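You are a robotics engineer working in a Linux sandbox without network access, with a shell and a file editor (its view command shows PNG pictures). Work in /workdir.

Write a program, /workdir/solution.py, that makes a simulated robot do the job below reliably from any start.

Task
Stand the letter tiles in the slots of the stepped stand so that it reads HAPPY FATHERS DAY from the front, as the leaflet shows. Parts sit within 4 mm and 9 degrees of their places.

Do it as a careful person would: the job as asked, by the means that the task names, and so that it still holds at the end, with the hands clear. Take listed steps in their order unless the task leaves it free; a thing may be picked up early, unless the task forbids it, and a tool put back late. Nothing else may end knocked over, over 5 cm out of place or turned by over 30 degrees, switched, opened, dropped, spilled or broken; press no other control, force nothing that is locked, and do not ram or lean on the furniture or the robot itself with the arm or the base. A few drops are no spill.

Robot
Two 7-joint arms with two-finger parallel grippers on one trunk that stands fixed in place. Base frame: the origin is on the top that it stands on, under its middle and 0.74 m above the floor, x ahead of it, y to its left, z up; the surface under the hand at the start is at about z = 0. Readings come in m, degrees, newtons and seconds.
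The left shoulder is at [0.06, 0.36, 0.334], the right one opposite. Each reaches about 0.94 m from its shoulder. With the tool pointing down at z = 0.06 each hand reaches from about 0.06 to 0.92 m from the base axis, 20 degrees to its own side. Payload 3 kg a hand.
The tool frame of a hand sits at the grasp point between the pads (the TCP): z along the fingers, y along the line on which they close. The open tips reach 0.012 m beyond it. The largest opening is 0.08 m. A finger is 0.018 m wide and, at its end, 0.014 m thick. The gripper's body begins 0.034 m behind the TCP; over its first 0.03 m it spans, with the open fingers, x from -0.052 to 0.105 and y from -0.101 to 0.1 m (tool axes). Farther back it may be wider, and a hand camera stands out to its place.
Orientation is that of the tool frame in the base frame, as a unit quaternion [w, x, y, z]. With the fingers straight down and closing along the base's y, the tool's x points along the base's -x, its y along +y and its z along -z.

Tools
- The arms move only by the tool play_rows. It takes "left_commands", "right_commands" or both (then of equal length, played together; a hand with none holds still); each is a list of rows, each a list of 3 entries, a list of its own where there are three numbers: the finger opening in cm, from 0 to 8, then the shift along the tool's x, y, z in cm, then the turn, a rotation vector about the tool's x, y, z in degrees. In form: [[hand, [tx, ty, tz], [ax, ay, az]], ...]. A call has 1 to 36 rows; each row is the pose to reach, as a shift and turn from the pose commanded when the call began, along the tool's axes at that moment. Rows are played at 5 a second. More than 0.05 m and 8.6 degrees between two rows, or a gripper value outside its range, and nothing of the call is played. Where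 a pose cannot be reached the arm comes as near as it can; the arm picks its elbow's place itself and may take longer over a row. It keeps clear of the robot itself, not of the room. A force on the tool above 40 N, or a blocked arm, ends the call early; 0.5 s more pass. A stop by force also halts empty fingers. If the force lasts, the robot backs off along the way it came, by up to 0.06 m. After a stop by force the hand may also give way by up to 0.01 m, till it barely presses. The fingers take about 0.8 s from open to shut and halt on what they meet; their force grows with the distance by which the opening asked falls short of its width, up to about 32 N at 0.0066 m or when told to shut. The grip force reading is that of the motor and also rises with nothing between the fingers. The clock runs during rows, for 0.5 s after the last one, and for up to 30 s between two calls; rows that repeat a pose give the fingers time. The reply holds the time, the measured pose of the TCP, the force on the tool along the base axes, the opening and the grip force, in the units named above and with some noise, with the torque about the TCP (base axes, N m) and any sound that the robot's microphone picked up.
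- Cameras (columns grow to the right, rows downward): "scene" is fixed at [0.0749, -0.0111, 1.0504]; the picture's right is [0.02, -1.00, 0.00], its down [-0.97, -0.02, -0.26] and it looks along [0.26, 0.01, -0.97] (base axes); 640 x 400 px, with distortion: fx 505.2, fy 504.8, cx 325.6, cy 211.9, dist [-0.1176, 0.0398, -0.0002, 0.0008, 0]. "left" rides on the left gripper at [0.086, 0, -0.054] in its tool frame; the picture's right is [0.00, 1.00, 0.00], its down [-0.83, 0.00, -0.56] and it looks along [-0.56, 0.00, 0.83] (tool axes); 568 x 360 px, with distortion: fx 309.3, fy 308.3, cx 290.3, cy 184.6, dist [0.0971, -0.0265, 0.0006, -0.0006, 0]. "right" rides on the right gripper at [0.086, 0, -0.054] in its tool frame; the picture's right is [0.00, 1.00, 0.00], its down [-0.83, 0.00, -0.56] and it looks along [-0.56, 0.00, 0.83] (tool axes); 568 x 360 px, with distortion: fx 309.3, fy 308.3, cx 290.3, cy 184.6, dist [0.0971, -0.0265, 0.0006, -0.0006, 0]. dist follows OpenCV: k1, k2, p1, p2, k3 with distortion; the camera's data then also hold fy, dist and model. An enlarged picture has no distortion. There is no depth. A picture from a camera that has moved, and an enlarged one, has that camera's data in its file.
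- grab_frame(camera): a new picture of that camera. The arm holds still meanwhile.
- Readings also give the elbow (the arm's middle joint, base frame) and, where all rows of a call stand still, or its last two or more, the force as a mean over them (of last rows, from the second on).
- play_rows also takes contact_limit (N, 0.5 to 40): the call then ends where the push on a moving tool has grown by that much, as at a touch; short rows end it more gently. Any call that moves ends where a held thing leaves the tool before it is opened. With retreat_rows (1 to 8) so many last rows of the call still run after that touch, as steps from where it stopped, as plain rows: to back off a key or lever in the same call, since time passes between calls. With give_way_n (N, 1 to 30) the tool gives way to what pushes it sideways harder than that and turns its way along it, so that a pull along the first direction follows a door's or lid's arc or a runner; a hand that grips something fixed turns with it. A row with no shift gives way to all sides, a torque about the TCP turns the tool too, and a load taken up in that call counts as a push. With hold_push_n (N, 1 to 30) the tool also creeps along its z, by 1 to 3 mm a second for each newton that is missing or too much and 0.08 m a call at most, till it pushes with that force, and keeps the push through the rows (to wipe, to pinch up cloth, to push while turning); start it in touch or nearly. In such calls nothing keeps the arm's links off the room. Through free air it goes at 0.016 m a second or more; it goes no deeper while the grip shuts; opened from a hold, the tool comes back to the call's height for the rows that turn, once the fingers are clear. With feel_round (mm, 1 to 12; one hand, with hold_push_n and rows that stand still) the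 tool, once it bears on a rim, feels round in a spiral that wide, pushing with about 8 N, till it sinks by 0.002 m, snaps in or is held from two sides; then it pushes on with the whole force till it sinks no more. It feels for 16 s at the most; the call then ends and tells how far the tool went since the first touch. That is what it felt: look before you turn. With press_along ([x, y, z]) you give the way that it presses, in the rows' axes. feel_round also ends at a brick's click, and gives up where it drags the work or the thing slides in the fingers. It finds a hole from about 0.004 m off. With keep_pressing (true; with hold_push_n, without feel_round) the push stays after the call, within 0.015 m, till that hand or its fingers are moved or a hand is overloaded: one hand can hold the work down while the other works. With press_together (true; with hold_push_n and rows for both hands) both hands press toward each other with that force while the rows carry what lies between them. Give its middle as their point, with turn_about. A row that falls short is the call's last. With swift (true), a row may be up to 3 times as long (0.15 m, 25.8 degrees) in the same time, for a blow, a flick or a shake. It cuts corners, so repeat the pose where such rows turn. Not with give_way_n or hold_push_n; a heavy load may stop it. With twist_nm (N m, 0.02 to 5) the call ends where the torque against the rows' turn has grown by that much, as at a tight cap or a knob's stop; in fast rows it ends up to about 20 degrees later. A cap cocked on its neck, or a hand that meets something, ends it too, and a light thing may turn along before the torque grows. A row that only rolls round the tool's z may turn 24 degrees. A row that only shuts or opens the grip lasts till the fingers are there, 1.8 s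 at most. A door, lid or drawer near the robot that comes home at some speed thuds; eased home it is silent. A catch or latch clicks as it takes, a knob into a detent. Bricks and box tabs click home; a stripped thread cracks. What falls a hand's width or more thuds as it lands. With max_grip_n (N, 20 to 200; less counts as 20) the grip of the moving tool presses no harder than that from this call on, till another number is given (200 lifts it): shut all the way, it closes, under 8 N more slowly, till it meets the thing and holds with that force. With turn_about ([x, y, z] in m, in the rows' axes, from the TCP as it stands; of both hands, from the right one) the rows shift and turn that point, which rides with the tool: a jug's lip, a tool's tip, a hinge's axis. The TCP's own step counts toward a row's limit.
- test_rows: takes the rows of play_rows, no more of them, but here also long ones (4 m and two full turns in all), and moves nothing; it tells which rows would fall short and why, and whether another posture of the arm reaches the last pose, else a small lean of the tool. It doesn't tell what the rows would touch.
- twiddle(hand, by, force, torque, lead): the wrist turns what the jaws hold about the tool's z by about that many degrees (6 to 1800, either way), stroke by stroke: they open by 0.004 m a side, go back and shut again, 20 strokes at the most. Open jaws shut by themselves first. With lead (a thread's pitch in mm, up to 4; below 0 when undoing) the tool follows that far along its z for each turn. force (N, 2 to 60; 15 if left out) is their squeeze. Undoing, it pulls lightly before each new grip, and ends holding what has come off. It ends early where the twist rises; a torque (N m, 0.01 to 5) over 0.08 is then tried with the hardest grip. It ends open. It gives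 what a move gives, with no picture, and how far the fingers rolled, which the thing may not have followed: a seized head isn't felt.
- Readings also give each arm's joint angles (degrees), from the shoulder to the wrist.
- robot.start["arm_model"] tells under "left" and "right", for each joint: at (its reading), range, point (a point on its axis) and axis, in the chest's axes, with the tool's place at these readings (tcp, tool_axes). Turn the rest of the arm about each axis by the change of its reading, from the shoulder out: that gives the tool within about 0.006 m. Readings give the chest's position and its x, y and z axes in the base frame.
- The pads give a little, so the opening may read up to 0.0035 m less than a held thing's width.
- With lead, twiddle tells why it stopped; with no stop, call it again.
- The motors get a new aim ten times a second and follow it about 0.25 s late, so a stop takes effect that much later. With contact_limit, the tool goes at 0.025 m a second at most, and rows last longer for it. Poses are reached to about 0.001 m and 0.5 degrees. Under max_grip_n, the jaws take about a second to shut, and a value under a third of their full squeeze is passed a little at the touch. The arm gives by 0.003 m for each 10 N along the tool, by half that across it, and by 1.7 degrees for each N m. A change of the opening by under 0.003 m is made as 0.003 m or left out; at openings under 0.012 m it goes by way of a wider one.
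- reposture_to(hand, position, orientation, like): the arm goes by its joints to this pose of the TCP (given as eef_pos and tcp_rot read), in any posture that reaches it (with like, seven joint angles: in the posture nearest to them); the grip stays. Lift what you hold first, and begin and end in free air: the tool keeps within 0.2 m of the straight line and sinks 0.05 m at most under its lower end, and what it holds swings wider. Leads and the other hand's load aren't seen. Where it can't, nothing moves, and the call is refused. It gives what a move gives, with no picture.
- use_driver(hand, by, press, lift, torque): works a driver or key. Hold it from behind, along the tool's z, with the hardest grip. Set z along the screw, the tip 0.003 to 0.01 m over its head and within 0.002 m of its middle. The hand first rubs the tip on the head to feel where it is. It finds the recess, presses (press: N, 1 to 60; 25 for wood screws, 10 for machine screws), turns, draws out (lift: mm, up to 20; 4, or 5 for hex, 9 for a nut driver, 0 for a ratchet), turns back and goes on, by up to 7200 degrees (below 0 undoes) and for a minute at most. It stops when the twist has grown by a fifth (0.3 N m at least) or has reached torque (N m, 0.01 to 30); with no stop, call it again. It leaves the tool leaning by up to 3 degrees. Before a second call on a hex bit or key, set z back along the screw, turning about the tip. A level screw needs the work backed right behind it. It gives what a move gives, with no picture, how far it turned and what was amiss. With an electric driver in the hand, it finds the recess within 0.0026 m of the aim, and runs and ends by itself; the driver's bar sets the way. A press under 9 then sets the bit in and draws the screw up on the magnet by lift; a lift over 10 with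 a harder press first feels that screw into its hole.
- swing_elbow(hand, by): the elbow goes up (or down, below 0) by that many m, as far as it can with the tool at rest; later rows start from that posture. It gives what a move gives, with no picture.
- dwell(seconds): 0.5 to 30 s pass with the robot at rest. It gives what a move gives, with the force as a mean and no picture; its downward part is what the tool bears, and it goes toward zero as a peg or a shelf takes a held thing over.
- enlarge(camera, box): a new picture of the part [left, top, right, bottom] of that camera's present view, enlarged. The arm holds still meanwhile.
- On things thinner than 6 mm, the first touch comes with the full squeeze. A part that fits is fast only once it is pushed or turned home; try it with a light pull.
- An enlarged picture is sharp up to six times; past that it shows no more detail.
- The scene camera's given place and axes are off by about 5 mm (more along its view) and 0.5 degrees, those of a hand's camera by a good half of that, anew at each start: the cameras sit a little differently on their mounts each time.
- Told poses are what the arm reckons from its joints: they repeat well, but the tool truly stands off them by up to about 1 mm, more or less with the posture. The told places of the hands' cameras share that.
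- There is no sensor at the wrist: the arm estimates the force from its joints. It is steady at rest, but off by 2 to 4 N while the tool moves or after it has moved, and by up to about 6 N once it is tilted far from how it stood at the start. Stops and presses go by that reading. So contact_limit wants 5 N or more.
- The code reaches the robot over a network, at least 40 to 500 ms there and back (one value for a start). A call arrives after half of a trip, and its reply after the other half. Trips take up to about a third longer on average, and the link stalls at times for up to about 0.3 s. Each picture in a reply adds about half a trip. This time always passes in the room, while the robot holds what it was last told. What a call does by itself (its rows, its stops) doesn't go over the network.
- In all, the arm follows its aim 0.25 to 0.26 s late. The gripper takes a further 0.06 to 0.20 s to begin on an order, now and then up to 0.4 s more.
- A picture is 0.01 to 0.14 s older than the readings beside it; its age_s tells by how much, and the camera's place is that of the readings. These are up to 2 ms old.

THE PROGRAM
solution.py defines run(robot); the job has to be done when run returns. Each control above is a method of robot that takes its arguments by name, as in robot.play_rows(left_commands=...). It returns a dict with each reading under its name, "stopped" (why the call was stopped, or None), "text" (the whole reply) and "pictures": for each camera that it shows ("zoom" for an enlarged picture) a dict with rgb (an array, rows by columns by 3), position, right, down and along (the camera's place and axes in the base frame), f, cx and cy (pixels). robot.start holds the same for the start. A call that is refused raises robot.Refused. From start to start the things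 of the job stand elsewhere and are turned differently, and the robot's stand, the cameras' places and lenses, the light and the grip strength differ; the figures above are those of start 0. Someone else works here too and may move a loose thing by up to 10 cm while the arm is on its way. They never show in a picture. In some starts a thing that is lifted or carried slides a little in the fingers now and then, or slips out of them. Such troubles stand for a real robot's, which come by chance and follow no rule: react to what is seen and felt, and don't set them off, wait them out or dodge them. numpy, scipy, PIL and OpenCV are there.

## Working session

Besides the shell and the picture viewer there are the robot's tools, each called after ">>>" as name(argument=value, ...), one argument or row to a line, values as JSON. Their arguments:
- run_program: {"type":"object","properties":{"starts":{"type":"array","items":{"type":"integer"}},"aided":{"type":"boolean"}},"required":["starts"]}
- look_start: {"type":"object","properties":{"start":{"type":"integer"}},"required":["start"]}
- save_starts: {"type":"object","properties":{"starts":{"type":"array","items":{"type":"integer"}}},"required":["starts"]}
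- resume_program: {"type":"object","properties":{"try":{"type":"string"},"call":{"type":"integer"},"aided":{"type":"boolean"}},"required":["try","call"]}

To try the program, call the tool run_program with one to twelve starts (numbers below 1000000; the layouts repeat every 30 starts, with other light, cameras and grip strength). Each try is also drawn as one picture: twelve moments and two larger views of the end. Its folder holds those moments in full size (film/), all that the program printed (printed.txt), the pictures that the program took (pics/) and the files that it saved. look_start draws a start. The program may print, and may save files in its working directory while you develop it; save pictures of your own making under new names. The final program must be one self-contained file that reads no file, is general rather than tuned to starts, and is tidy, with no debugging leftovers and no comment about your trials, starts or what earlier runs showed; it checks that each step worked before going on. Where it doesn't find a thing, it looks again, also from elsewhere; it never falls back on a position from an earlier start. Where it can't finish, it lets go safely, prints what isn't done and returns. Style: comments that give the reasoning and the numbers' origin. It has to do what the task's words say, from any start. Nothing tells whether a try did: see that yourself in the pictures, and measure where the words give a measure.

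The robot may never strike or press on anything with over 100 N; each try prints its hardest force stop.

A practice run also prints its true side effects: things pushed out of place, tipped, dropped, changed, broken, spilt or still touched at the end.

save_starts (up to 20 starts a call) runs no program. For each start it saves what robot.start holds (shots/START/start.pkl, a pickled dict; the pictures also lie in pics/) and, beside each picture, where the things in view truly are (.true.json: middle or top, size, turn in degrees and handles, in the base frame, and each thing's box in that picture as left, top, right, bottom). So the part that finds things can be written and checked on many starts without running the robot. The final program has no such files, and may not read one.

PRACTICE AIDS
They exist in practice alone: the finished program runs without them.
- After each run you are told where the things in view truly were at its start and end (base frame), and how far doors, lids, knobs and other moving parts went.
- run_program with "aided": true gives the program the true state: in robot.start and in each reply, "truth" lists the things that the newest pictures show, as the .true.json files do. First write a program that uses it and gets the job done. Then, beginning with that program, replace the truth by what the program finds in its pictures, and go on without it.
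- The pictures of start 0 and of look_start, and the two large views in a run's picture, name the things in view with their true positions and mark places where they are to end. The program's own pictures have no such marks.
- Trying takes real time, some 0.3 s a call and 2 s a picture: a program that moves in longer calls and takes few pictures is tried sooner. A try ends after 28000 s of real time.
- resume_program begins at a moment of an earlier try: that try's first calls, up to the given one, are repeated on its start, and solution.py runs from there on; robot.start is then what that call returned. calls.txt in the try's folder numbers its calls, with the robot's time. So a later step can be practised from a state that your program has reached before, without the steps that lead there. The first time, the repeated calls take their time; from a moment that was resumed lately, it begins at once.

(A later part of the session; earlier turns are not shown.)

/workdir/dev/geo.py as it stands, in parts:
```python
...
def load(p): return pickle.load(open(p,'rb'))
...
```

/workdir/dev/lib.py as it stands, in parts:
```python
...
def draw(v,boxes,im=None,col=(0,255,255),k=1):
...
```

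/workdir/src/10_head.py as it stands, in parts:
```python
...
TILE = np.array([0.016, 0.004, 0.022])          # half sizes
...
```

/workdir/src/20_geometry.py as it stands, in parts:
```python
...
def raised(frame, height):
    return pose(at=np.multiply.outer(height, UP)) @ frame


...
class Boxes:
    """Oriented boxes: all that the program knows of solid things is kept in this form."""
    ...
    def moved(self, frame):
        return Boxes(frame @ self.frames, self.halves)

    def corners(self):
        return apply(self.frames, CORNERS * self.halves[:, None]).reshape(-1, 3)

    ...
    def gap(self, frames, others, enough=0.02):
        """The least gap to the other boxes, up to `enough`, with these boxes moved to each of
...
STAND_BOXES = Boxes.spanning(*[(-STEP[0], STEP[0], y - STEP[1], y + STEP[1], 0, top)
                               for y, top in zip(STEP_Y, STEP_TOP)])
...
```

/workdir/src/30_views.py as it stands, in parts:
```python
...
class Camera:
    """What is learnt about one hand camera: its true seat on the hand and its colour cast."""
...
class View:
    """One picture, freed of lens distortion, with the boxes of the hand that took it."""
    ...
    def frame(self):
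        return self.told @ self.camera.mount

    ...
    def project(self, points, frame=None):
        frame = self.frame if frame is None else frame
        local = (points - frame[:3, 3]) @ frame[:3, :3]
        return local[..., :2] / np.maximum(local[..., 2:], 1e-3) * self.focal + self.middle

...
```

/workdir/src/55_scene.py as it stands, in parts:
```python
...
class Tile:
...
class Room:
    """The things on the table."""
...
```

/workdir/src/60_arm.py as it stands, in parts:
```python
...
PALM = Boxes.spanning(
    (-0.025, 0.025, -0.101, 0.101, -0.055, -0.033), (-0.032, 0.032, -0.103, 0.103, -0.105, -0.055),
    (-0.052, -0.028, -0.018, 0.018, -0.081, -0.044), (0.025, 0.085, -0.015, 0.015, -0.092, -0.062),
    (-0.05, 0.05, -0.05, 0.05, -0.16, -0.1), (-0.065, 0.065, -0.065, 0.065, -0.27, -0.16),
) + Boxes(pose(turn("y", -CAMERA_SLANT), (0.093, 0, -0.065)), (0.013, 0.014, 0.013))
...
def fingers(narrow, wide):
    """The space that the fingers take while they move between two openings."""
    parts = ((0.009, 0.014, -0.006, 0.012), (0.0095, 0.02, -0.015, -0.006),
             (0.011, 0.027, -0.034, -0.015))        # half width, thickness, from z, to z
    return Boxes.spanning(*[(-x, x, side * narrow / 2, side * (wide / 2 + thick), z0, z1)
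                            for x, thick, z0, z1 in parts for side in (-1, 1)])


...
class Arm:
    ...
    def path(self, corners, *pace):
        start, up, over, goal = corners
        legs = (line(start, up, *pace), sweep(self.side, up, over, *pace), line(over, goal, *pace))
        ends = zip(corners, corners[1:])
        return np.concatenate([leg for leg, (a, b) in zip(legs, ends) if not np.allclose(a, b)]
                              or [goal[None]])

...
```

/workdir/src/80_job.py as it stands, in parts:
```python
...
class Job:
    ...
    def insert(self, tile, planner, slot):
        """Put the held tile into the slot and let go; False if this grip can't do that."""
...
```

```bash
cd /workdir; grep -v test: runs/012_start0/log.txt | sed -n '130,330p' | cut -c1-170; ls runs/012_start0 | grep -v pkl
```

```text
   483   play ended [ 1.3 -0.1 -7.1] [ 0.  -0.2 -0.2] [-1.3, -0.2, -3.2] [15.1, 35.6, 44.0, 121.6, -52.2, 39.6, -92.7]
   484   tile v56 0.94 [ 0.1  0.8 -0.4] [ 0.9 -0.4 -0.2]
   484   stand v56 0.94 [ 0.8  1.1 -0.2] [ 0. -0.  0.]
   486   STOP stopped in row 3 (left hand): the force on the tool changed by as much None
   486   play ended [ 1.  -0.9 -7.9] [-0.  -0.   0.1] [0.1, 1.2, -2.7] [15.5, 34.9, 43.5, 122.2, -53.3, 38.7, -91.5]
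   487   tile v57 0.73 [-0.2 -0.3  2.6] [ 4.4 -0.1  0.5]
   487   stand v57 0.96 [ 0.8  1.2 -0.2] [-0.1 -0.   0. ]
   489   STOP stopped in row 4 (left hand): the force on the tool changed by as much None
   489   play ended [  2.4  -0.4 -10.2] [-0.3 -0.1  0. ] [-0.9, 2.6, -1.7] [18.2, 33.1, 40.9, 123.5, -58.8, 36.7, -86.0]
   490   tile v58 0.96 [ 0.2  0.6 -2.4] [-3.6  0.  -0.2]
   490   stand v58 0.95 [ 0.9  0.9 -0.4] [-0.1 -0.  -0. ]
   496   tile v59 0.73 [-0.1  1.1 -0.1] [-0.9  0.2 -0.1]
   502   tile v60 1.00 [ 0.8  0.5 -2.5] [-0.8  0.2 -0.4]
   502 CHOOSE (1, 0) F [520. 199.  19.] z[ 0. -0. 10.] y[ 5. -9. -0.] read left x lean 0 front g177 slot
   510   tile v61 1.00 [-0.4 -0.7 -0.2] [ 0.1 -0.3  0.1]
   521   tile v62 1.00 [ 0.5 -0.4 -5.3] [ 1.4 -0.1  0.4]
   521   stand v62 0.98 [ 1.4  1.2 -0.4] [ 0.  -0.   0.1]
   525   tile v63 1.00 [-0.  -0.  -0.4] [0.  0.  0.1]
   525   stand v63 0.96 [1.  1.4 0.1] [ 0.  -0.1  0. ]
   530   tile v64 0.97 [ 0.8 -0.4 -3.1] [-5.7 -1.2 -1. ]
   530   claim F None True
   530 CHOOSE (1, 0) F [ 356. -123.   58.] z[-1. -0. 10.] y[-10.   1.  -1.] read left x lean 0 front g177 slot
   538   tile v65 0.97 [-0.  -0.5 -0. ] [-1.2 -0.3 -0.3]
   545   tile v66 0.93 [0.1 1.1 2.3] [ 7.5 -0.1  0.1]
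   545   stand v66 0.99 [ 1.8  1.1 -0.1] [-0.  -0.   0.1]
   550   tile v67 0.85 [ 0.1 -0.7  1.1] [0.1 0.1 0.9]
   550   stand v67 0.99 [ 1.5  0.9 -0.3] [-0.  -0.1  0.1]
   551   STOP stopped in row 3 (left hand): the force on the tool changed by as much None
   551   play ended [ 1.1  0.1 -8.5] [ 0.2  0.1 -0.3] [0.5, 0.7, -3.2] [17.2, 33.6, 40.9, 123.1, -50.3, 35.8, -92.3]
   552   tile v68 0.77 [0.  0.3 0.1] [-1.2  1.   0.4]
   552   stand v68 0.99 [ 1.5  1.  -0.3] [-0.1 -0.   0.1]
   557   tile v69 1.00 [ 0.6 -0.5 -3.2] [-5.7 -1.  -1.3]
   557   claim F None True
   557 CHOOSE (1, 0) F [ 357. -123.   57.] z[-1. -0. 10.] y[-10.   1.  -1.] read left x lean 0 front g177 slot
   565   tile v70 1.00 [ 0.3 -0.3  0. ] [-1.1 -0.6 -0.7]
   573   tile v71 1.00 [-0.   1.2  2. ] [7.2 1.2 0.7]
   573   stand v71 0.96 [ 2.2  1.  -0.1] [-0.1 -0.1  0.2]
   577   tile v72 1.00 [ 0.3 -0.2  0.6] [0.4 0.9 1.1]
   577   stand v72 0.97 [ 2.1  1.2 -0.6] [ 0.  -0.1  0.1]
   582   tile v73 0.95 [-0.4 -0.7 -2.1] [-6.  -1.1 -0.5]
   582   claim F None True
   582 CHOOSE (1, 0) F [ 357. -123.   58.] z[-1. -0. 10.] y[-10.   1.  -1.] read left x lean 0 front g177 slot
   589   tile v74 0.95 [ 0.9 -0.6 -0.1] [-1.5 -0.4 -1.1]
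   596   tile v75 0.96 [0.3 1.5 1.6] [7.6 1.5 1.3]
   596   stand v75 1.00 [2.3 0.8 0. ] [-0.  -0.   0.2]
   601   tile v76 0.81 [-0.  -0.7  1.2] [-0.2  0.5  0.2]
   601   stand v76 0.99 [ 2.   0.9 -0.1] [-0.1 -0.   0.2]
   606   tile v77 1.00 [ 0.4 -0.5 -2.7] [-4.5 -1.  -0.9]
   606   claim F None True
   606 CHOOSE (1, 2) T [ 335. -239.   27.] z[ 0.  0. 10.] y[10.  0.  0.] read left y lean 20 blind g639 slot
   618   tile v78 0.94 [ 2.1  1.1 -0.1] [ 0.2 -0.3 -1.5]
   631   tile v79 1.00 [-1.3  0.2 -0. ] [-0.1 -3.   0.1]
   631   stand v79 0.99 [ 1.5  1.6 -0.6] [ 0.1 -0.2 -0. ]
   635   tile v80 0.74 [-0.4 -0.1 -3.9] [-0.  -0.7 -0. ]
   635   stand v80 0.77 [ 1.5  1.6 -0.4] [ 0.2 -0.1  0.1]
   637   STOP stopped in row 3 (left hand): the force on the tool changed by as much None
   637   play ended [-2.6 -0.1 -4.5] [ 0.  -0.1  0.2] [-1.1, 1.0, -1.8] [-1.2, 25.8, 48.5, 146.1, 11.7, 2.5, -66.7]
   638   tile v81 0.95 [-0.2 -0.1  3.6] [ 0.1  1.6 -0.1]
   638   stand v81 0.79 [ 1.7  1.2 -0.6] [ 0.2 -0.1  0.1]
   644   tile v82 0.95 [1.2 0.6 0.3] [ 0.3 -0.8  0.7]
   644   claim T None True
   644 CHOOSE (1, 2) T [366. -43.  61.] z[ 0. -0. 10.] y[-10.   1.   0.] read left x lean 0 front g177 slot
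   652   tile v83 0.98 [-0.5 -0.9 -0.4] [ 1.1  0.5 -0. ]
   660   tile v84 1.00 [-0.6  0.4 -0. ] [-0.6  1.  -0.2]
   660   stand v84 0.97 [ 1.7  0.3 -0.2] [-0.  -0.2  0.2]
   664   tile v85 0.98 [0.5 0.1 0. ] [ 0.1 -0.1  0. ]
   664   stand v85 0.98 [ 2.1  0.2 -0.3] [-0.1 -0.1  0.2]
   665   STOP stopped in row 3 (left hand): the force on the tool changed by as much None
   665   play ended [-0.8 -0.3 -7.5] [-0.   0.1 -0.3] [-2.4, 0.0, 0.8] [5.4, 27.3, 44.2, 133.0, -36.7, 33.3, -107.8]
   666   tile v86 1.00 [-0.2 -0.2 -0. ] [0.5 0.1 0.3]
   666   stand v86 0.98 [ 1.8  0.1 -0.3] [-0.1 -0.1  0.2]
   668   STOP stopped in row 3 (left hand): the force on the tool changed by as much None
   668   play ended [ 0.4  0.  -7.3] [-0.1 -0.4 -0.1] [-1.8, 0.6, -1.8] [5.4, 27.4, 44.2, 132.9, -36.8, 33.4, -108.2]
   669   tile v87 1.00 [ 0.3  0.5 -0.1] [0.9 0.  0.4]
   669   stand v87 0.97 [ 2.1  0.2 -0.2] [-0.1 -0.1  0.2]
   671   STOP stopped in row 3 (left hand): the force on the tool changed by as much None
   671   play ended [-0.   0.1 -8.3] [0.1 0.1 0. ] [-0.4, -0.1, -1.8] [6.2, 26.8, 43.6, 133.3, -38.2, 32.8, -107.1]
   672   tile v88 0.98 [-0.   0.1 -0.1] [ 0.5 -0.1  0.1]
   672   stand v88 0.95 [ 2.   0.1 -0.3] [-0.1 -0.1  0.2]
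   678   tile v89 0.88 [-0.5  0.7  0. ] [ 0.1  0.3 -0.1]
   683   tile v90 1.00 [ 0.6 -0.2 -2.5] [-0.5 -0.1 -0.1]
   683 CHOOSE (1, 2) T [179. -80.  19.] z[ 0. -0. 10.] y[ 5. -9. -0.] read left x lean 0 front g177 slot
   690   tile v91 1.00 [-0.1 -0.4 -0.2] [-0.1  0.1  0.9]
   700   tile v92 1.00 [ 0.4 -0.4  1.7] [ 0.7 -0.3 -0.4]
   700   stand v92 1.00 [ 2.3  0.2 -0.2] [-0.  -0.2  0.3]
   704   tile v93 1.00 [ 0.1 -0.  -0.2] [ 0.1 -0.2 -0.2]
   704   stand v93 0.99 [ 2.3  0.1 -0.3] [-0.1 -0.2  0.2]
   706   STOP stopped in row 3 (left hand): the force on the tool changed by as much None
   706   play ended [ 0.2 -0.5 -7.8] [-0.4 -0.  -0.2] [-0.9, 2.0, -0.2] [2.8, 28.1, 46.0, 134.0, -41.0, 31.2, -104.4]
   707   tile v94 1.00 [0.1 0.3 0.2] [0.4 0.  0.1]
   707   stand v94 0.97 [ 2.2  0.4 -0.2] [-0.1 -0.1  0.2]
   712   tile v95 0.90 [-0.2  0.5 -2. ] [ 0.7 -0.2  0.2]
   712   claim T None True
   712 CHOOSE (1, 2) T [366. -44.  59.] z[ 0. -0. 10.] y[-10.   1.   0.] read left x lean 0 front g177 slot
   718   tile v96 0.97 [ 0.3 -0.4 -0. ] [-0.6  0.1  0.5]
   725   tile v97 0.93 [-0.3  0.1  1.9] [ 1.3  1.5 -0.4]
   725   stand v97 0.99 [ 2.3  0.2 -0.3] [-0.  -0.2  0.2]
   729   tile v98 0.96 [0.5 0.2 0.2] [-0.   0.4  0.5]
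   729   stand v98 0.95 [ 2.3  0.1 -0.2] [-0.1 -0.1  0.2]
   730   STOP stopped in row 3 (left hand): the force on the tool changed by as much None
   730   play ended [-0.1 -0.4 -7.5] [-0.  -0.1 -0. ] [-0.6, 0.0, -0.4] [4.2, 28.4, 45.7, 132.7, -41.9, 34.3, -103.9]
   731   tile v99 0.95 [-0.4  0.1  0. ] [ 0.4 -0.6 -0.1]
   731   stand v99 0.97 [ 1.9  0.1 -0.3] [-0.1 -0.1  0.2]
   733   STOP stopped in row 3 (left hand): the force on the tool changed by as much None
   733   play ended [ 0.4  0.1 -7.5] [-0.1 -0.1 -0.1] [-0.1, 0.9, -0.5] [4.1, 28.2, 45.4, 133.2, -42.4, 33.0, -103.5]
   734   tile v100 0.95 [0.  0.1 0.5] [ 0.5 -0.4 -0. ]
   734   stand v100 0.96 [2.1 0.  0. ] [-0.1 -0.1  0.2]
   736   STOP stopped in row 3 (left hand): the force on the tool changed by as much None
   736   play ended [-0.  -0.  -7.5] [-0.1  0.2 -0.1] [0.1, -0.1, -1.6] [4.6, 27.7, 44.8, 133.8, -43.5, 31.8, -102.3]
   737   tile v101 0.95 [ 0.2  0.1 -0.2] [0.6 0.3 0.1]
   737   stand v101 0.94 [ 1.9  0.1 -0.1] [-0.1 -0.1  0.2]
   743   tile v102 0.88 [-0.   1.2 -0.2] [-0.4  0.5  0. ]
   749   tile v103 1.00 [ 0.8 -0.7 -3. ] [-0.5 -0.1  1.6]
   749 CHOOSE (1, 2) T [179. -80.  19.] z[ 0. -0. 10.] y[ 5. -9. -0.] read left x lean 0 front g177 slot
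   755   tile v104 1.00 [ 0.1 -0.1 -0.1] [-0.4 -0.  -0.8]
   766   tile v105 0.98 [ 0.2 -0.6  1.4] [ 1.  -0.2  0.2]
   766   stand v105 0.98 [ 2.4  0.1 -0.2] [-0.  -0.2  0.3]
   770   tile v106 0.62 [ 0.4 -0.1 -5.1] [-0.8  0.4  0.7]
   770   stand v106 0.98 [ 2.3  0.2 -0.2] [-0.1 -0.2  0.2]
   772   STOP stopped in row 3 (left hand): the force on the tool changed by as much None
   772   play ended [ 0.4 -0.5 -1.9] [ 0.   0.1 -0.3] [-1.5, 4.6, -1.7] [1.7, 29.2, 47.5, 133.2, -41.5, 33.3, -105.6]
   773   tile v107 0.98 [ 0.  -0.2  5.5] [ 1.1  0.2 -0. ]
   773   stand v107 0.95 [ 2.4 -0.  -0.2] [-0.1 -0.2  0.2]
   778   tile v108 1.00 [ 0.4  0.6 -2. ] [ 0.1 -0.1  0.2]
   778   claim T None True
   778 CHOOSE (1, 2) T [367. -43.  59.] z[-0. -0. 10.] y[-10.   1.   0.] read left x lean 0 front g177 slot
   784   tile v109 1.00 [0.  0.3 0.1] [0.1 0.3 0.3]
   791   tile v110 0.96 [ 0.4 -0.2  1.2] [1.1 0.8 0.6]
   791   stand v110 0.99 [ 2.7 -0.2 -0. ] [-0.  -0.2  0.2]
   795   tile v111 0.96 [0.1 0.3 0.3] [0.2 0.3 0.6]
   795   stand v111 0.96 [ 2.3  0.3 -0.2] [-0.1 -0.   0.2]
   796   STOP stopped in row 3 (left hand): the force on the tool changed by as much None
   796   play ended [-0.1 -0.4 -7.8] [ 0.  -0.2  0. ] [-0.7, 1.0, -1.4] [2.8, 28.6, 46.8, 133.2, -42.9, 33.6, -104.4]
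   798   tile v112 0.95 [-0.4 -0.   0. ] [ 0.6 -0.9 -0.4]
   798   stand v112 0.96 [ 2.2  0.2 -0. ] [-0.1 -0.1  0.2]
   799   STOP stopped in row 3 (left hand): the force on the tool changed by as much None
   799   play ended [ 0.4 -0.  -7.6] [-0.   0.2 -0.1] [-2.0, 0.2, -1.3] [3.2, 28.0, 46.0, 134.0, -44.2, 31.7, -102.8]
   800   tile v113 0.98 [ 0.4 -0.  -0.1] [ 0.4 -0.3 -0.4]
   800   stand v113 0.95 [ 2.3  0.1 -0.2] [-0.  -0.1  0.2]
   802   STOP stopped in row 3 (left hand): the force on the tool changed by as much None
   802   play ended [ 0.2 -0.4 -7.3] [-0.2 -0.   0.2] [-1.6, 0.2, -1.5] [3.1, 28.0, 45.9, 134.3, -44.3, 31.0, -102.7]
   803   tile v114 0.98 [-0.2 -0.2 -0.1] [ 0.3 -0.2  0.1]
   803   stand v114 1.00 [ 2.3 -0.3 -0.3] [-0.  -0.1  0.2]
   809   tile v115 0.76 [-0.2  1.5  0.5] [-0.6  0.5  0.1]
   815   tile v116 1.00 [-0.5 -0.2 -3.2] [-0.8  0.1  0.3]
   815 CHOOSE (1, 2) T [180. -80.  19.] z[ 0. -0. 10.] y[ 5. -9. -0.] read left x lean 0 front g177 slot
   821   tile v117 1.00 [-0.3  0.1  0.1] [-0.5 -0.2 -0.4]
   832   tile v118 1.00 [ 0.8 -1.   2. ] [ 2.  -0.3  0. ]
   832   stand v118 0.78 [ 0.3  0.1 -0.1] [-0.   0.   0.3]
   836   tile v119 1.00 [-0.4 -0.3  0. ] [ 0.1 -0.1 -0. ]
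   836   stand v119 0.98 [ 2.4  0.3 -0.3] [-0.1 -0.2  0.2]
   838   STOP stopped in row 3 (left hand): the force on the tool changed by as much None
   838   play ended [ 0.1 -0.5 -7.6] [-0.2 -0.1  0. ] [-1.6, 0.1, -0.9] [1.5, 28.7, 47.4, 134.4, -45.2, 31.2, -101.7]
   839   tile v120 1.00 [-0.2 -0.1 -0.4] [ 0.4 -0.  -0.1]
   839   stand v120 0.96 [ 2.4 -0.  -0.5] [-0.  -0.1  0.2]
   844   tile v121 1.00 [-0.7  1.  -1.5] [ 1.1 -0.  -0.3]
   844   claim T None True
   844 CHOOSE (1, 2) T [366. -44.  59.] z[ 0. -0. 10.] y[-10.   1.   0.] read left x lean 0 front g177 slot
   849   tile v122 0.98 [ 0.3 -0.3 -0.1] [-2.  -0.2 -0.1]
   856   tile v123 0.98 [-0.2 -0.1  1. ] [1.8 0.4 0.2]
   856   stand v123 0.99 [ 2.2  0.3 -0.3] [ 0.  -0.1  0.2]
   860   tile v124 1.00 [ 0.5 -0.   0.1] [ 0.1 -0.2  0.2]
   860   stand v124 0.96 [ 2.4  0.4 -0.2] [-0.1 -0.1  0.2]
   862   STOP stopped in row 3 (left hand): the force on the tool changed by as much None
   862   play ended [ 0.1 -0.  -7.2] [ 0.1 -0.1  0.1] [0.2, 2.4, -3.0] [2.2, 28.6, 47.1, 133.8, -44.3, 32.5, -102.6]
   863   tile v125 0.98 [ 0.1 -0.2 -0.1] [ 0.6 -0.1 -0.2]
   863   stand v125 0.94 [ 2.3  0.1 -0.3] [-0.  -0.1  0.3]
   865   STOP stopped in row 3 (left hand): the force on the tool changed by as much None
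   865   play ended [ 0.4  0.4 -7.2] [-0.2 -0.1  0.2] [-0.3, 2.6, -1.9] [2.5, 28.4, 46.7, 134.0, -45.0, 31.7, -101.9]
   866   tile v126 0.98 [-0.   0.4  0.4] [ 0.7 -0.3  0.1]
   866   stand v126 0.98 [2.4 0.2 0.2] [-0.1 -0.1  0.2]
   868   STOP stopped in row 3 (left hand): the force on the tool changed by as much None
   868   play ended [ 0.7 -0.5 -7. ] [0.3 0.2 0.1] [-2.5, 1.3, -0.3] [3.2, 27.8, 46.0, 134.4, -46.2, 31.1, -100.7]
   869   tile v127 1.00 [-0.   0.2 -0.3] [1.3 0.2 0.1]
   869   stand v127 0.99 [ 2.3  0.1 -0.3] [-0.  -0.1  0.2]
   875   tile v128 0.90 [0.1 1.  0. ] [0.1 0.3 0.3]
   880   tile v129 1.00 [-0.8  0.4 -2.4] [-0.1 -0.  -0.3]
   880 CHOOSE (1, 4) E [ 420. -238.   27.] z[ 0.  0. 10.] y[10.  0.  0.] read left x lean 0 front g177 slot
   884   tile v130 0.91 [ 2.3 -0.7 -0.1] [ 0.3 -1.3 -2.3]
   899   tile v131 0.88 [-0.6  1.5 -1. ] [0.8 1.7 0.5]
   904   tile v132 1.00 [-0.1 -0.4 -2.6] [-1.1 -0.   0.6]
   904 CHOOSE (1, 4) E [180. -80.  19.] z[ 0. -0. 10.] y[ 5. -9. -0.] read left x lean 0 front g177 slot
   911   tile v133 1.00 [-0.8  0.1 -0.1] [-0.4  0.2  0.1]
   922   tile v134 0.98 [ 0.6 -1.2  1.5] [ 2.2 -0.7  0.2]
   922   stand v134 0.99 [ 2.5 -1.  -0.3] [-0.   0.1  0.4]
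   926   tile v135 0.98 [-0.1  0.   0.2] [ 0.2 -0.3 -0.4]
   926   stand v135 0.98 [ 2.1 -0.7 -0.2] [0.1 0.  0.4]
   932   tile v136 0.93 [-0.   0.8 -2.1] [ 0.2 -0.2  0.5]
   932   claim E None True
   932 CHOOSE (1, 4) E [376.  36.  59.] z[ 0. -0. 10.] y[-10.   1.   0.] read left x lean 0 front g177 slot
   938   tile v137 1.00 [ 0.3 -0.   0.1] [0.  0.  0.8]
   945   tile v138 0.98 [0.3 0.2 1.3] [ 0.4 -0.2  0.1]
   945   stand v138 0.99 [ 2.3 -0.7 -0.2] [-0.   0.1  0.3]
   949   tile v139 0.98 [-0.   0.1 -0.3] [-0.1  0.  -0.3]
   949   stand v139 0.97 [ 2.1 -0.7 -0.2] [0.  0.1 0.4]
   951   STOP stopped in row 3 (left hand): the force on the tool changed by as much None
   951   play ended [-0.  -0.3 -7.2] [ 0.2  0.2 -0. ] [-2.8, -0.6, 0.5] [-0.4, 18.2, 41.1, 144.9, -30.7, 23.9, -118.5]
   952   tile v140 0.98 [ 0.1 -0.1  0.3] [ 0.9 -0.3  0.1]
   952   stand v140 0.98 [ 2.1 -0.7 -0.3] [-0.   0.1  0.4]
   957   tile v141 0.90 [ 0.5 -0.3 -1.8] [-3.1 -1.1 -1.7]
   957   claim E None True
calls.txt
film
film.png
log.txt
pics
printed.txt
solution.py
```

```bash
cd /workdir; grep -v -e 'test:' -e ' tile v' -e ' stand v' -e ' match ' runs/012_start0/log.txt | awk '$1>957' | cut -c1-150 | awk '{k=$0; sub(/^ *[0-9]+/,"",k); if(k!=p) print; p=k}' | grep -v 'force on the tool changed' | sed -n '1,260p' | awk '$1>1900 && $1<2700'
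```

```text
  1903   play ended [-0.  -0.1 -7.9] [-0.3 -0.2  0.4] [-0.8, -0.1, -1.1] [-22.8, 19.4, 57.3, 148.4, -42.5, 25.2, -23.9]
  1913   play ended [ 0.2 -0.3 -1.1] [-0.   0.2  0. ] [-1.3, 0.6, -0.3] [-125.3, -28.3, 140.4, 140.4, 46.6, 23.2, 4.5]
  1921 CHOOSE (2, 0) D [420. 250.  27.] z[ 0.  0. 10.] y[10. -0.  0.] read right x lean 0 front g177 slot
  1927   play ended [  17.1 -128.8  -61.3] [ 0.2  0.1 -0.4] [1.0, 2.2, -2.5] [-60.4, -52.5, 106.1, 113.8, 58.2, 63.6, 19.3]
  1927 MISHAP the arm stopped on its way
  1930 CHOOSE (2, 0) D [420. 250.  27.] z[ 0.  0. 10.] y[10. -0.  0.] read right x lean 0 front g177 slot
  1951   play ended [-0.2 -0.7 -7.5] [-0.1  0.3 -0.1] [0.3, -0.2, -1.2] [-87.7, -28.8, 135.3, 138.6, 45.0, 28.4, -162.4]
  1957   claim D None True
  1969 CHOOSE (2, 0) D [413. -51.  30.] z[-1.  0. 10.] y[-10.   1.  -1.] read right x lean 0 front g177 slot
  1994   claim D None True
  2005 CHOOSE (2, 0) D [413. -51.  30.] z[-1.  0. 10.] y[-10.   2.  -1.] read right x lean 0 front g177 slot
  2027   play ended [-0.2 -0.2 -6.8] [-0.3  0.1  0.4] [0.3, 1.3, -1.0] [-88.0, -28.5, 137.4, 140.4, 44.9, 22.7, -161.2]
  2030   play ended [ 0.6 -0.1 -7.2] [ 0.1 -0.2 -0.2] [0.7, 2.4, -0.4] [-88.0, -28.4, 137.2, 140.3, 44.6, 22.9, -161.7]
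  2032   play ended [ 0.3  0.3 -6.8] [ 0.2  0.1 -0.1] [-0.8, 2.0, -0.9] [-88.3, -28.3, 137.8, 140.7, 45.8, 21.8, -162.1]
  2047 CHOOSE (2, 0) D [ 541. -400.   27.] z[ -1.  -0. -10.] y[ 9.  5. -1.] read right x lean 180 front g155 [ 500. -340.   22.] z[  0.   0. -10.] y[9
  2067   play ended [-3.3 -0.2 61.2] [-132.7    0.    -5.1] [1.2, -0.3, 0.4] [-88.0, -60.4, 122.9, 150.2, 30.6, 5.1, -12.3]
  2070 MISHAP the D didn't stay where it was put
  2084 search D ['0.98 [ 518. -370.   22.]', '0.36 [ 647. -286.    4.]']
  2101 search D ['0.71 [ 518. -369.   22.]']
  2101 FOUND D [ 518. -369.   22.] z[ 0.  0. 10.] y[9. 4. 0.] True
  2101   claim D None True
  2101 CHOOSE (2, 0) D [ 518. -369.   22.] z[ 0.  0. 10.] y[9. 4. 0.] read right x lean 0 front g177 slot
  2113 MISHAP the D isn't where it was
  2124 search D ['0.85 [ 518. -370.   22.]']
  2142 search D ['0.67 [ 518. -370.   22.]']
  2142 FOUND D [ 518. -370.   22.] z[-0. -0. 10.] y[9. 4. 0.] True
  2142   claim D None True
  2149 CHOOSE (2, 2) Y [ 421. -300.   27.] z[ 0.  0. 10.] y[10.  0.  0.] read right x lean 10 front g181 slot
  2176   play ended [ 1.4  0.  -7.1] [-0.1 -0.2 -0. ] [-2.1, 1.4, -2.1] [-18.3, 56.1, 66.2, 126.1, -83.6, 57.2, -71.2]
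  2182   claim Y None True
  2194 CHOOSE (2, 2) Y [425.  27.  31.] z[-0. -0. 10.] y[-10.   2.  -0.] read right x lean 0 front g177 slot
  2218   claim Y None True
  2230 CHOOSE (2, 2) Y [426.  27.  30.] z[-1. -0. 10.] y[-10.   2.  -1.] read right x lean 0 front g177 slot
  2252   play ended [ 0.9  0.5 -7.2] [0.  0.2 0.2] [-0.3, 2.8, -1.8] [-22.0, 61.7, 68.6, 125.6, -83.1, 58.3, -71.9]
  2255   play ended [-0.  -0.5 -6.8] [ 0.3 -0.2 -0.1] [1.9, 0.9, -0.9] [-21.6, 61.4, 68.3, 125.4, -82.9, 57.9, -72.3]
  2258   play ended [ 0.3 -0.6 -7.4] [-0.5 -0.1 -0.1] [0.5, 2.3, -1.9] [-21.2, 60.9, 68.0, 125.3, -82.3, 58.1, -72.5]
  2271 CHOOSE (2, 2) Y [160.  81.  20.] z[-0. -0. 10.] y[5. 9. 0.] read right x lean 0 front g177 slot
  2298   claim Y None True
  2308   play ended [-32.  160.   57.7] [ -0.2   0.3 -35.7] [0.1, 1.3, -2.2] [-148.8, 75.2, 127.2, 148.2, -50.5, 95.6, -29.6]
  2308 MISHAP the arm stopped on its way
  2315 CHOOSE (2, 2) Y [425.  27.  30.] z[-1. -0. 10.] y[-10.   2.  -1.] read right x lean 0 front g177 slot
  2340   claim Y None True
  2352 CHOOSE (2, 2) Y [425.  27.  31.] z[-1.  0. 10.] y[-10.   1.  -1.] read right x lean 0 front g177 slot
  2376   claim Y None True
  2389 CHOOSE (2, 2) Y [425.  27.  30.] z[-0. -0. 10.] y[-10.   1.  -0.] read right x lean 0 front g177 slot
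  2413   claim Y None True
  2413 CHOOSE none (2, 1)
  2413 MISHAP no grip brings a tile to the slot
  2413 CHOOSE none (2, 1)
  2413 MISHAP no grip brings a tile to the slot
  2413 CHOOSE none (2, 1)
  2413 MISHAP no grip brings a tile to the slot
  2413 CHOOSE none (2, 1)
  2413 MISHAP no grip brings a tile to the slot
  2413 CHOOSE none (2, 1)
  2413 MISHAP no grip brings a tile to the slot
  2413 CHOOSE none (2, 1)
  2413 MISHAP no grip brings a tile to the slot
  2413 CHOOSE none (2, 1)
  2413 MISHAP no grip brings a tile to the slot
  2413 CHOOSE none (2, 1)
  2413 MISHAP no grip brings a tile to the slot
  2463 search H ['0.91 [524. 167.   4.]']
  2480 search H ['0.93 [524. 166.   3.]']
  2480 FOUND H [524. 166.   3.] z[7. 7. 0.] y[-0. -0. 10.] True
  2480   claim H None True
  2492 CHOOSE (0, 0) H [250. 220.  27.] z[ 0.  0. 10.] y[10.  0.  0.]  right x lean 10 front g178 slot
  2528 MISHAP the stand isn't to be seen
  2549   STOP stopped in row 2 (right hand): the force on the tool passed its limit  None
  2549   play ended [ 2.4  0.6 -8.4] [-0.4 -0.7  0.4] [1.7, 2.6, 0.3] [-31.7, 30.0, 65.2, 158.2, -31.7, 29.7, 65.5]
  2549   STOP stopped in row 1 (right hand): the force on the tool passed its limit  None
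  2549   play ended [ 0.3 -0.6  1.2] [ 0.4  0.3 -0.3] [-0.7, 0.9, 1.5] [-31.3, 30.3, 64.8, 158.0, -31.7, 30.3, 65.2]
  2559 search H ['1.00 [256. -89.   4.]']
  2579 search H ['0.95 [256. -89.   4.]']
  2579 FOUND H [256. -89.   4.] z[10. -1.  0.] y[  0.  -0. -10.] True
  2579   claim H None True
  2595 CHOOSE (0, 0) H [256. -89.   4.] z[10. -1.  0.] y[  0.  -0. -10.] read right x lean 100 front g40 [ 460. -400.    4.] z[ 5. -9.  0.] y[  0.  -0
  2605 MISHAP the H isn't where it was
  2616 CHOOSE (0, 2) P [421. 312.  27.] z[ 0.  0. 10.] y[10. -0.  0.] read left y lean 10 blind g632 slot
  2645 CHOOSE (0, 2) P [181. -80.  20.] z[-0.  0. 10.] y[-5. -9. -0.] read left y lean 0 blind g620 slot
  2670   claim P None True
  2670 CHOOSE (0, 2) P [328.   2.  89.] z[-0. -0. 10.] y[-10.   1.  -0.] read left y lean 0 blind g620 slot
  2692   claim P None True
  2692 CHOOSE (0, 2) P [328.   1.  88.] z[-0. -0. 10.] y[-10.   1.  -0.] read left y lean 0 blind g620 slot
```

```bash
cd /workdir; awk '$1>2490 && $1<2560' runs/012_start0/log.txt | cut -c1-190 | head -50; grep -n "25[345][0-9]\." runs/012_start0/calls.txt | cut -c1-160 | head -40
```

```text
  2492 CHOOSE (0, 0) H [250. 220.  27.] z[ 0.  0. 10.] y[10.  0.  0.]  right x lean 10 front g178 slot
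  2499   tile v364 0.93 [ 1.1  0.1 -0.3] [ 0.9 -1.1 -2.4]
  2513   tile v365 1.00 [-0.5  0.9 -1.1] [1.2 0.  0.1]
  2513   stand v365 0.96 [ 0.4 -2.4 -0.8] [-0.   0.1 -1.4]
  2516   tile v366 0.98 [ 0.2 -0.1  0.2] [-0.3  0.1  0. ]
  2516   stand v366 0.48 [-0.3 -2.  -0.2] [ 0.1  0.  -0.8]
  2522   stand v367 0.16 [ 1.1 -2.3  0. ] [0.  0.  0.4]
  2526   stand v368 0.17 [ 0.6 -0.5  0. ] [0.  0.  1.8]
  2528   stand v369 0.27 [-0.3  0.8  0. ] [ 0.   0.  -0.5]
  2528 MISHAP the stand isn't to be seen
  2549   STOP stopped in row 2 (right hand): the force on the tool passed its limit  None
  2549   play ended [ 2.4  0.6 -8.4] [-0.4 -0.7  0.4] [1.7, 2.6, 0.3] [-31.7, 30.0, 65.2, 158.2, -31.7, 29.7, 65.5]
  2549   STOP stopped in row 1 (right hand): the force on the tool passed its limit  None
  2549   play ended [ 0.3 -0.6  1.2] [ 0.4  0.3 -0.3] [-0.7, 0.9, 1.5] [-31.3, 30.3, 64.8, 158.0, -31.7, 30.3, 65.2]
  2559   match [370, 371] 1.00 [256. -89.   4.] z[-10.   1.   0.] y[ -0.   0. -10.]
  2559   match [370, 371] 1.00 [256. -89.   3.] z[-10.   1.   0.] y[ -0.   1. -10.]
  2559   match [370, 371] 1.00 [256. -89.   4.] z[-10.   1.   0.] y[ -0.   0. -10.]
  2559   match [370, 371] 1.00 [256. -89.   3.] z[-10.   1.   0.] y[ -0.   1. -10.]
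  2559   match [370, 371] 1.00 [256. -89.   4.] z[10. -1.  0.] y[-0.  0. 10.]
  2559   match [370, 371] 1.00 [256. -88.   3.] z[-10.   1.   0.] y[ 0.  1. 10.]
  2559   match [370, 371] 1.00 [256. -89.   4.] z[-10.   1.   0.] y[ -0.   0. -10.]
  2559   match [370, 371] 1.00 [256. -88.   3.] z[-10.   1.   0.] y[ 0.  1. 10.]
  2559 search H ['1.00 [256. -89.   4.]']
  2559   test: right hand would fall short: row 5 (row 5: joint 3, 7 at its end (1 is at the shoulder); short by 0.003 m and 47.0 degrees; another posture of the arm reaches the last po
  2559   test: right hand would fall short: row 5 (row 5: joint 3, 7 at its end (1 is at the shoulder); short by 0.003 m and 47.0 degrees; another posture of the arm reaches the last po
  2559   test: right hand would fall short: row 5, 6 (row 5: joint 3, 7 at its end (1 is at the shoulder); short by 0.003 m and 49.0 degrees; another posture of the arm reaches the last
  2559   test: right hand would fall short: row 6, 7 (row 6: joint 3, 7 at its end (1 is at the shoulder); short by 0.004 m and 52.0 degrees; another posture of the arm reaches the last
  2559   test: right hand would fall short: row 7, 8, 9 (row 7: joint 3, 7 at its end (1 is at the shoulder); short by 0.004 m and 54.0 degrees; another posture of the arm reaches the l
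2486:2486 2538.8 s play_rows
2487:2487 2547.4 s play_rows
2488:2488 2548.8 s play_rows
2489:2489 2549.4 s play_rows
2490:2490 2551.0 s play_rows
2491:2491 2551.1 s test_rows
2492:2492 2554.0 s play_rows
2493:2493 2554.1 s grab_frame
2494:2494 2554.3 s test_rows
2495:2495 2558.9 s play_rows
2496:2496 2559.0 s grab_frame
```

```bash
cd /workdir; cat dev/lib.py; cat > /tmp/a.py <<'E'
import sys,pickle; sys.path.insert(0,'dev')
from lib import *
d=pickle.load(open('runs/012_start0/v369.pkl','rb'))
T=d['tool']; print(T.round(3), d['load'].round(3))
shape=PALM+fingers(d['width'],d['width'])+Boxes(d['load'],TILE)
low=shape.moved(T).corners()[:,2].min()
T2=raised(T,-low+0.0084); print(T2[:3,3])
st=STAND_BOXES.moved(d['room']['stand'])
for i in range(len(shape.frames)):
    b=Boxes(shape.frames[i],shape.halves[i])
    tl=[t['frame'] for t in d['room']['tiles'] if t['resting']]
    print(i,(b.gap(T2[None],st)*1000).round(1),(b.gap(T2[None],Boxes(tl,[TILE]*len(tl)))*1000).round(1),(b.gap(T2[None],Boxes(*d['room']['racks']))*1000).round(1))
for t in d['room']['tiles']: print(t['letter'],t['slot'],t['resting'],(t['frame'][:3,3]*1000).round())
E
python3 /tmp/a.py; tail -5 runs/012_start0/printed.txt; ls runs/012_start0/film
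```

```text
import sys,glob,pickle,json,time,os
W='/workdir/'
for f in sorted(glob.glob(W+'src/*.py')):
    exec(compile(open(f).read(),f,'exec'))
np.set_printoptions(precision=3,suppress=True,linewidth=200)
if 'hand_boxes' not in globals():
    def hand_boxes(w):
        h=w/2; sp=[]
        for s in(-1,1): sp+=[(-.011,.011,s*(h-.001),s*(h+.016),-.006,.013),(-.012,.012,s*h,s*(h+.027),-.034,-.006)]
        return Boxes.spanning(*sp)
def tool_of(st,side):
    q=st[side+'_tcp_rot']; return pose(Rotation.from_quat([q[1],q[2],q[3],q[0]]).as_matrix(),st[side+'_eef_pos'])
def load_view(path,side,cam):
    d=pickle.load(open(path,'rb')); t=tool_of(d['st'],side)
    v=View(d['pic'],cam,hand_boxes(d['st'][side+'_grip_width']).moved(t)); v.tool=t; return v
def tpose(t): return pose(turn('z',t['yaw']),t['centre'])
def yaw_of(T): return np.degrees(np.arctan2(T[1,0],T[0,0]))
STARTS=(12,20,24,36,53,67)
STD=[(.25,.218,'H'),(.25,.28,'Y'),(.25,.342,'A'),(.335,.218,'A'),(.335,.28,'H'),(.335,.342,'R'),(.42,.249,'D'),(.42,.311,'P'),(.25,-.208,'F'),(.25,-.27,'P'),(.25,-.332,'S'),(.335,-.239,'T'),(.335,-.301,'A'),(.42,-.239,'E'),(.42,-.301,'Y')]
def lettered(tr):
    tiles=[t for t in tr if 'tile' in t['name']]; P=np.array([t['centre'][:2] for t in tiles]); Q=np.array([q[:2] for q in STD])
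    P=P-P.mean(0)+Q.mean(0)
    return [(STD[np.linalg.norm(Q-p,axis=1).argmin()][2],tpose(t)) for p,t in zip(P,tiles)]
def draw(v,boxes,im=None,col=(0,255,255),k=1):
    if im is None: im=cv2.resize(v.rgb[...,::-1].astype(np.uint8),None,fx=k,fy=k,interpolation=cv2.INTER_CUBIC).copy()
    for f,h in zip(boxes.frames,boxes.halves):
        c=((v.project(apply(f,CORNERS*h))+.5)*k-.5).clip(-5e3,5e3)
        for i in range(8):
            for b in(1,2,4):
                if not i&b: cv2.line(im,tuple((c[i]*16).astype(int)),tuple((c[i|b]*16).astype(int)),col,1,cv2.LINE_AA,4)
    return im
[[-0.933  0.003 -0.36   0.256]
 [ 0.001  1.     0.008 -0.101]
 [ 0.36   0.007 -0.933  0.464]
 [ 0.     0.     0.     1.   ]] [[[-0.002 -0.988 -0.157  0.003]
  [-1.     0.002 -0.002  0.   ]
  [ 0.002  0.157 -0.988  0.029]
  [ 0.     0.     0.     1.   ]]]
[ 0.256 -0.101  0.055]
0 [-1.2] [16.3] [20.]
1 [16.8] [3.5] [20.]
2 [-0.5] [20.] [20.]
3 [20.] [20.] [20.]
4 [20.] [20.] [20.]
5 [20.] [20.] [20.]
6 [20.] [20.] [20.]
7 [12.8] [20.] [20.]
8 [18.] [20.] [20.]
9 [8.4] [20.] [20.]
10 [14.3] [20.] [20.]
11 [1.2] [20.] [20.]
12 [7.6] [20.] [20.]
13 [20.] [20.] [20.]
Y None True [426.  27.  31.]
Y (0, 4) True [336.  79.  89.]
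T None True [521. 200.  20.]
S (1, 6) True [386. 113.  61.]
R None True [519. 300.  22.]
P (0, 3) True [331.  39.  89.]
P None True [421. 312.  27.]
H None True [524. 166.   3.]
H None False [317. -78. 103.]
F None True [ 357. -123.   58.]
E (1, 4) True [376.  34.  61.]
D None True [ 518. -370.   22.]
A None True [263. 126.   2.]
A (1, 1) True [362. -85.  61.]
A (0, 1) True [321. -40.  89.]
DAY, letter 2: no grip brings a tile to the slot
DAY, letter 2: no grip brings a tile to the slot
DAY, letter 2: no grip brings a tile to the slot
Not in place: H of HAPPY, F of FATHERS, H of FATHERS, D of DAY, A of DAY, Y of DAY
clock 3419 cpu 707 pics 488
00_0s.png
01_87s.png
02_153s.png
03_313s.png
04_596s.png
05_910s.png
06_1127s.png
07_1543s.png
08_2110s.png
09_2733s.png
10_3032s.png
11_3419s.png
```

```bash
cd /workdir; cat >> dev/lib.py <<'E'
def load_run(folder,n):
    d=pickle.load(open(f'{folder}/v{n:03d}.pkl','rb')); cam=Camera(); cam.mount=d['mount']; cam.cast=d['cast']
    v=View(d['pic'],cam,fingers(d['width']-.001,d['width']+.002).moved(d['tool'])); v.tool=d['tool']; v.n=n; v.d=d
    r=Room(); s=d['room']; r.stand=s['stand']; r.racks=Boxes(*s['racks']); r.leaflet=Boxes(*s['leaflet']); r.spots=s['spots']; r.unseen=Boxes(*s['unseen'])
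    for t in s['tiles']:
        k=Tile(t['letter'],t['frame']); k.__dict__.update(t); r.tiles.append(k)
    f=f'{folder}/v{n:03d}_fit.pkl'
    v.fit=pickle.load(open(f,'rb')) if os.path.exists(f) else None
    return v,r
def crop(v,frame,boxes=(),k=6,half=.032,cols=((0,255,255),(255,0,255),(0,255,0))):
    c=v.project(frame[:3,3][None])[0]; r=half*v.focal[0]/np.linalg.norm(v.eye-frame[:3,3]); k=k
    im=cv2.resize(v.rgb[...,::-1].astype(np.uint8),None,fx=k,fy=k,interpolation=cv2.INTER_CUBIC).copy()
    for b,col in zip(boxes,cols): draw(v,b,im,col,k)
    return cv2.getRectSubPix(im,(int(2*r*k),int(2*r*k)),(float(c[0]*k),float(c[1]*k)))
def sheet(ims,name,cols=3,size=480):
    ims=[cv2.resize(i,(size,size*i.shape[0]//i.shape[1]),interpolation=cv2.INTER_AREA) for i in ims]
    while len(ims)%cols: ims.append(0*ims[0])
    cv2.imwrite(name,np.vstack([np.hstack(ims[i:i+cols]) for i in range(0,len(ims),cols)]))
E
cat > /tmp/a.py <<'E'
import sys; sys.path.insert(0,'dev')
from lib import *
ims=[]
for n in (64,95,103,85,106,136):
    v,r=load_run('runs/012_start0',n)
    ims.append(crop(v,v.fit,[Boxes(v.fit,TILE)]))
sheet(ims,'/tmp/o.png')
E
python3 /tmp/a.py
```

```text
(no output)
```

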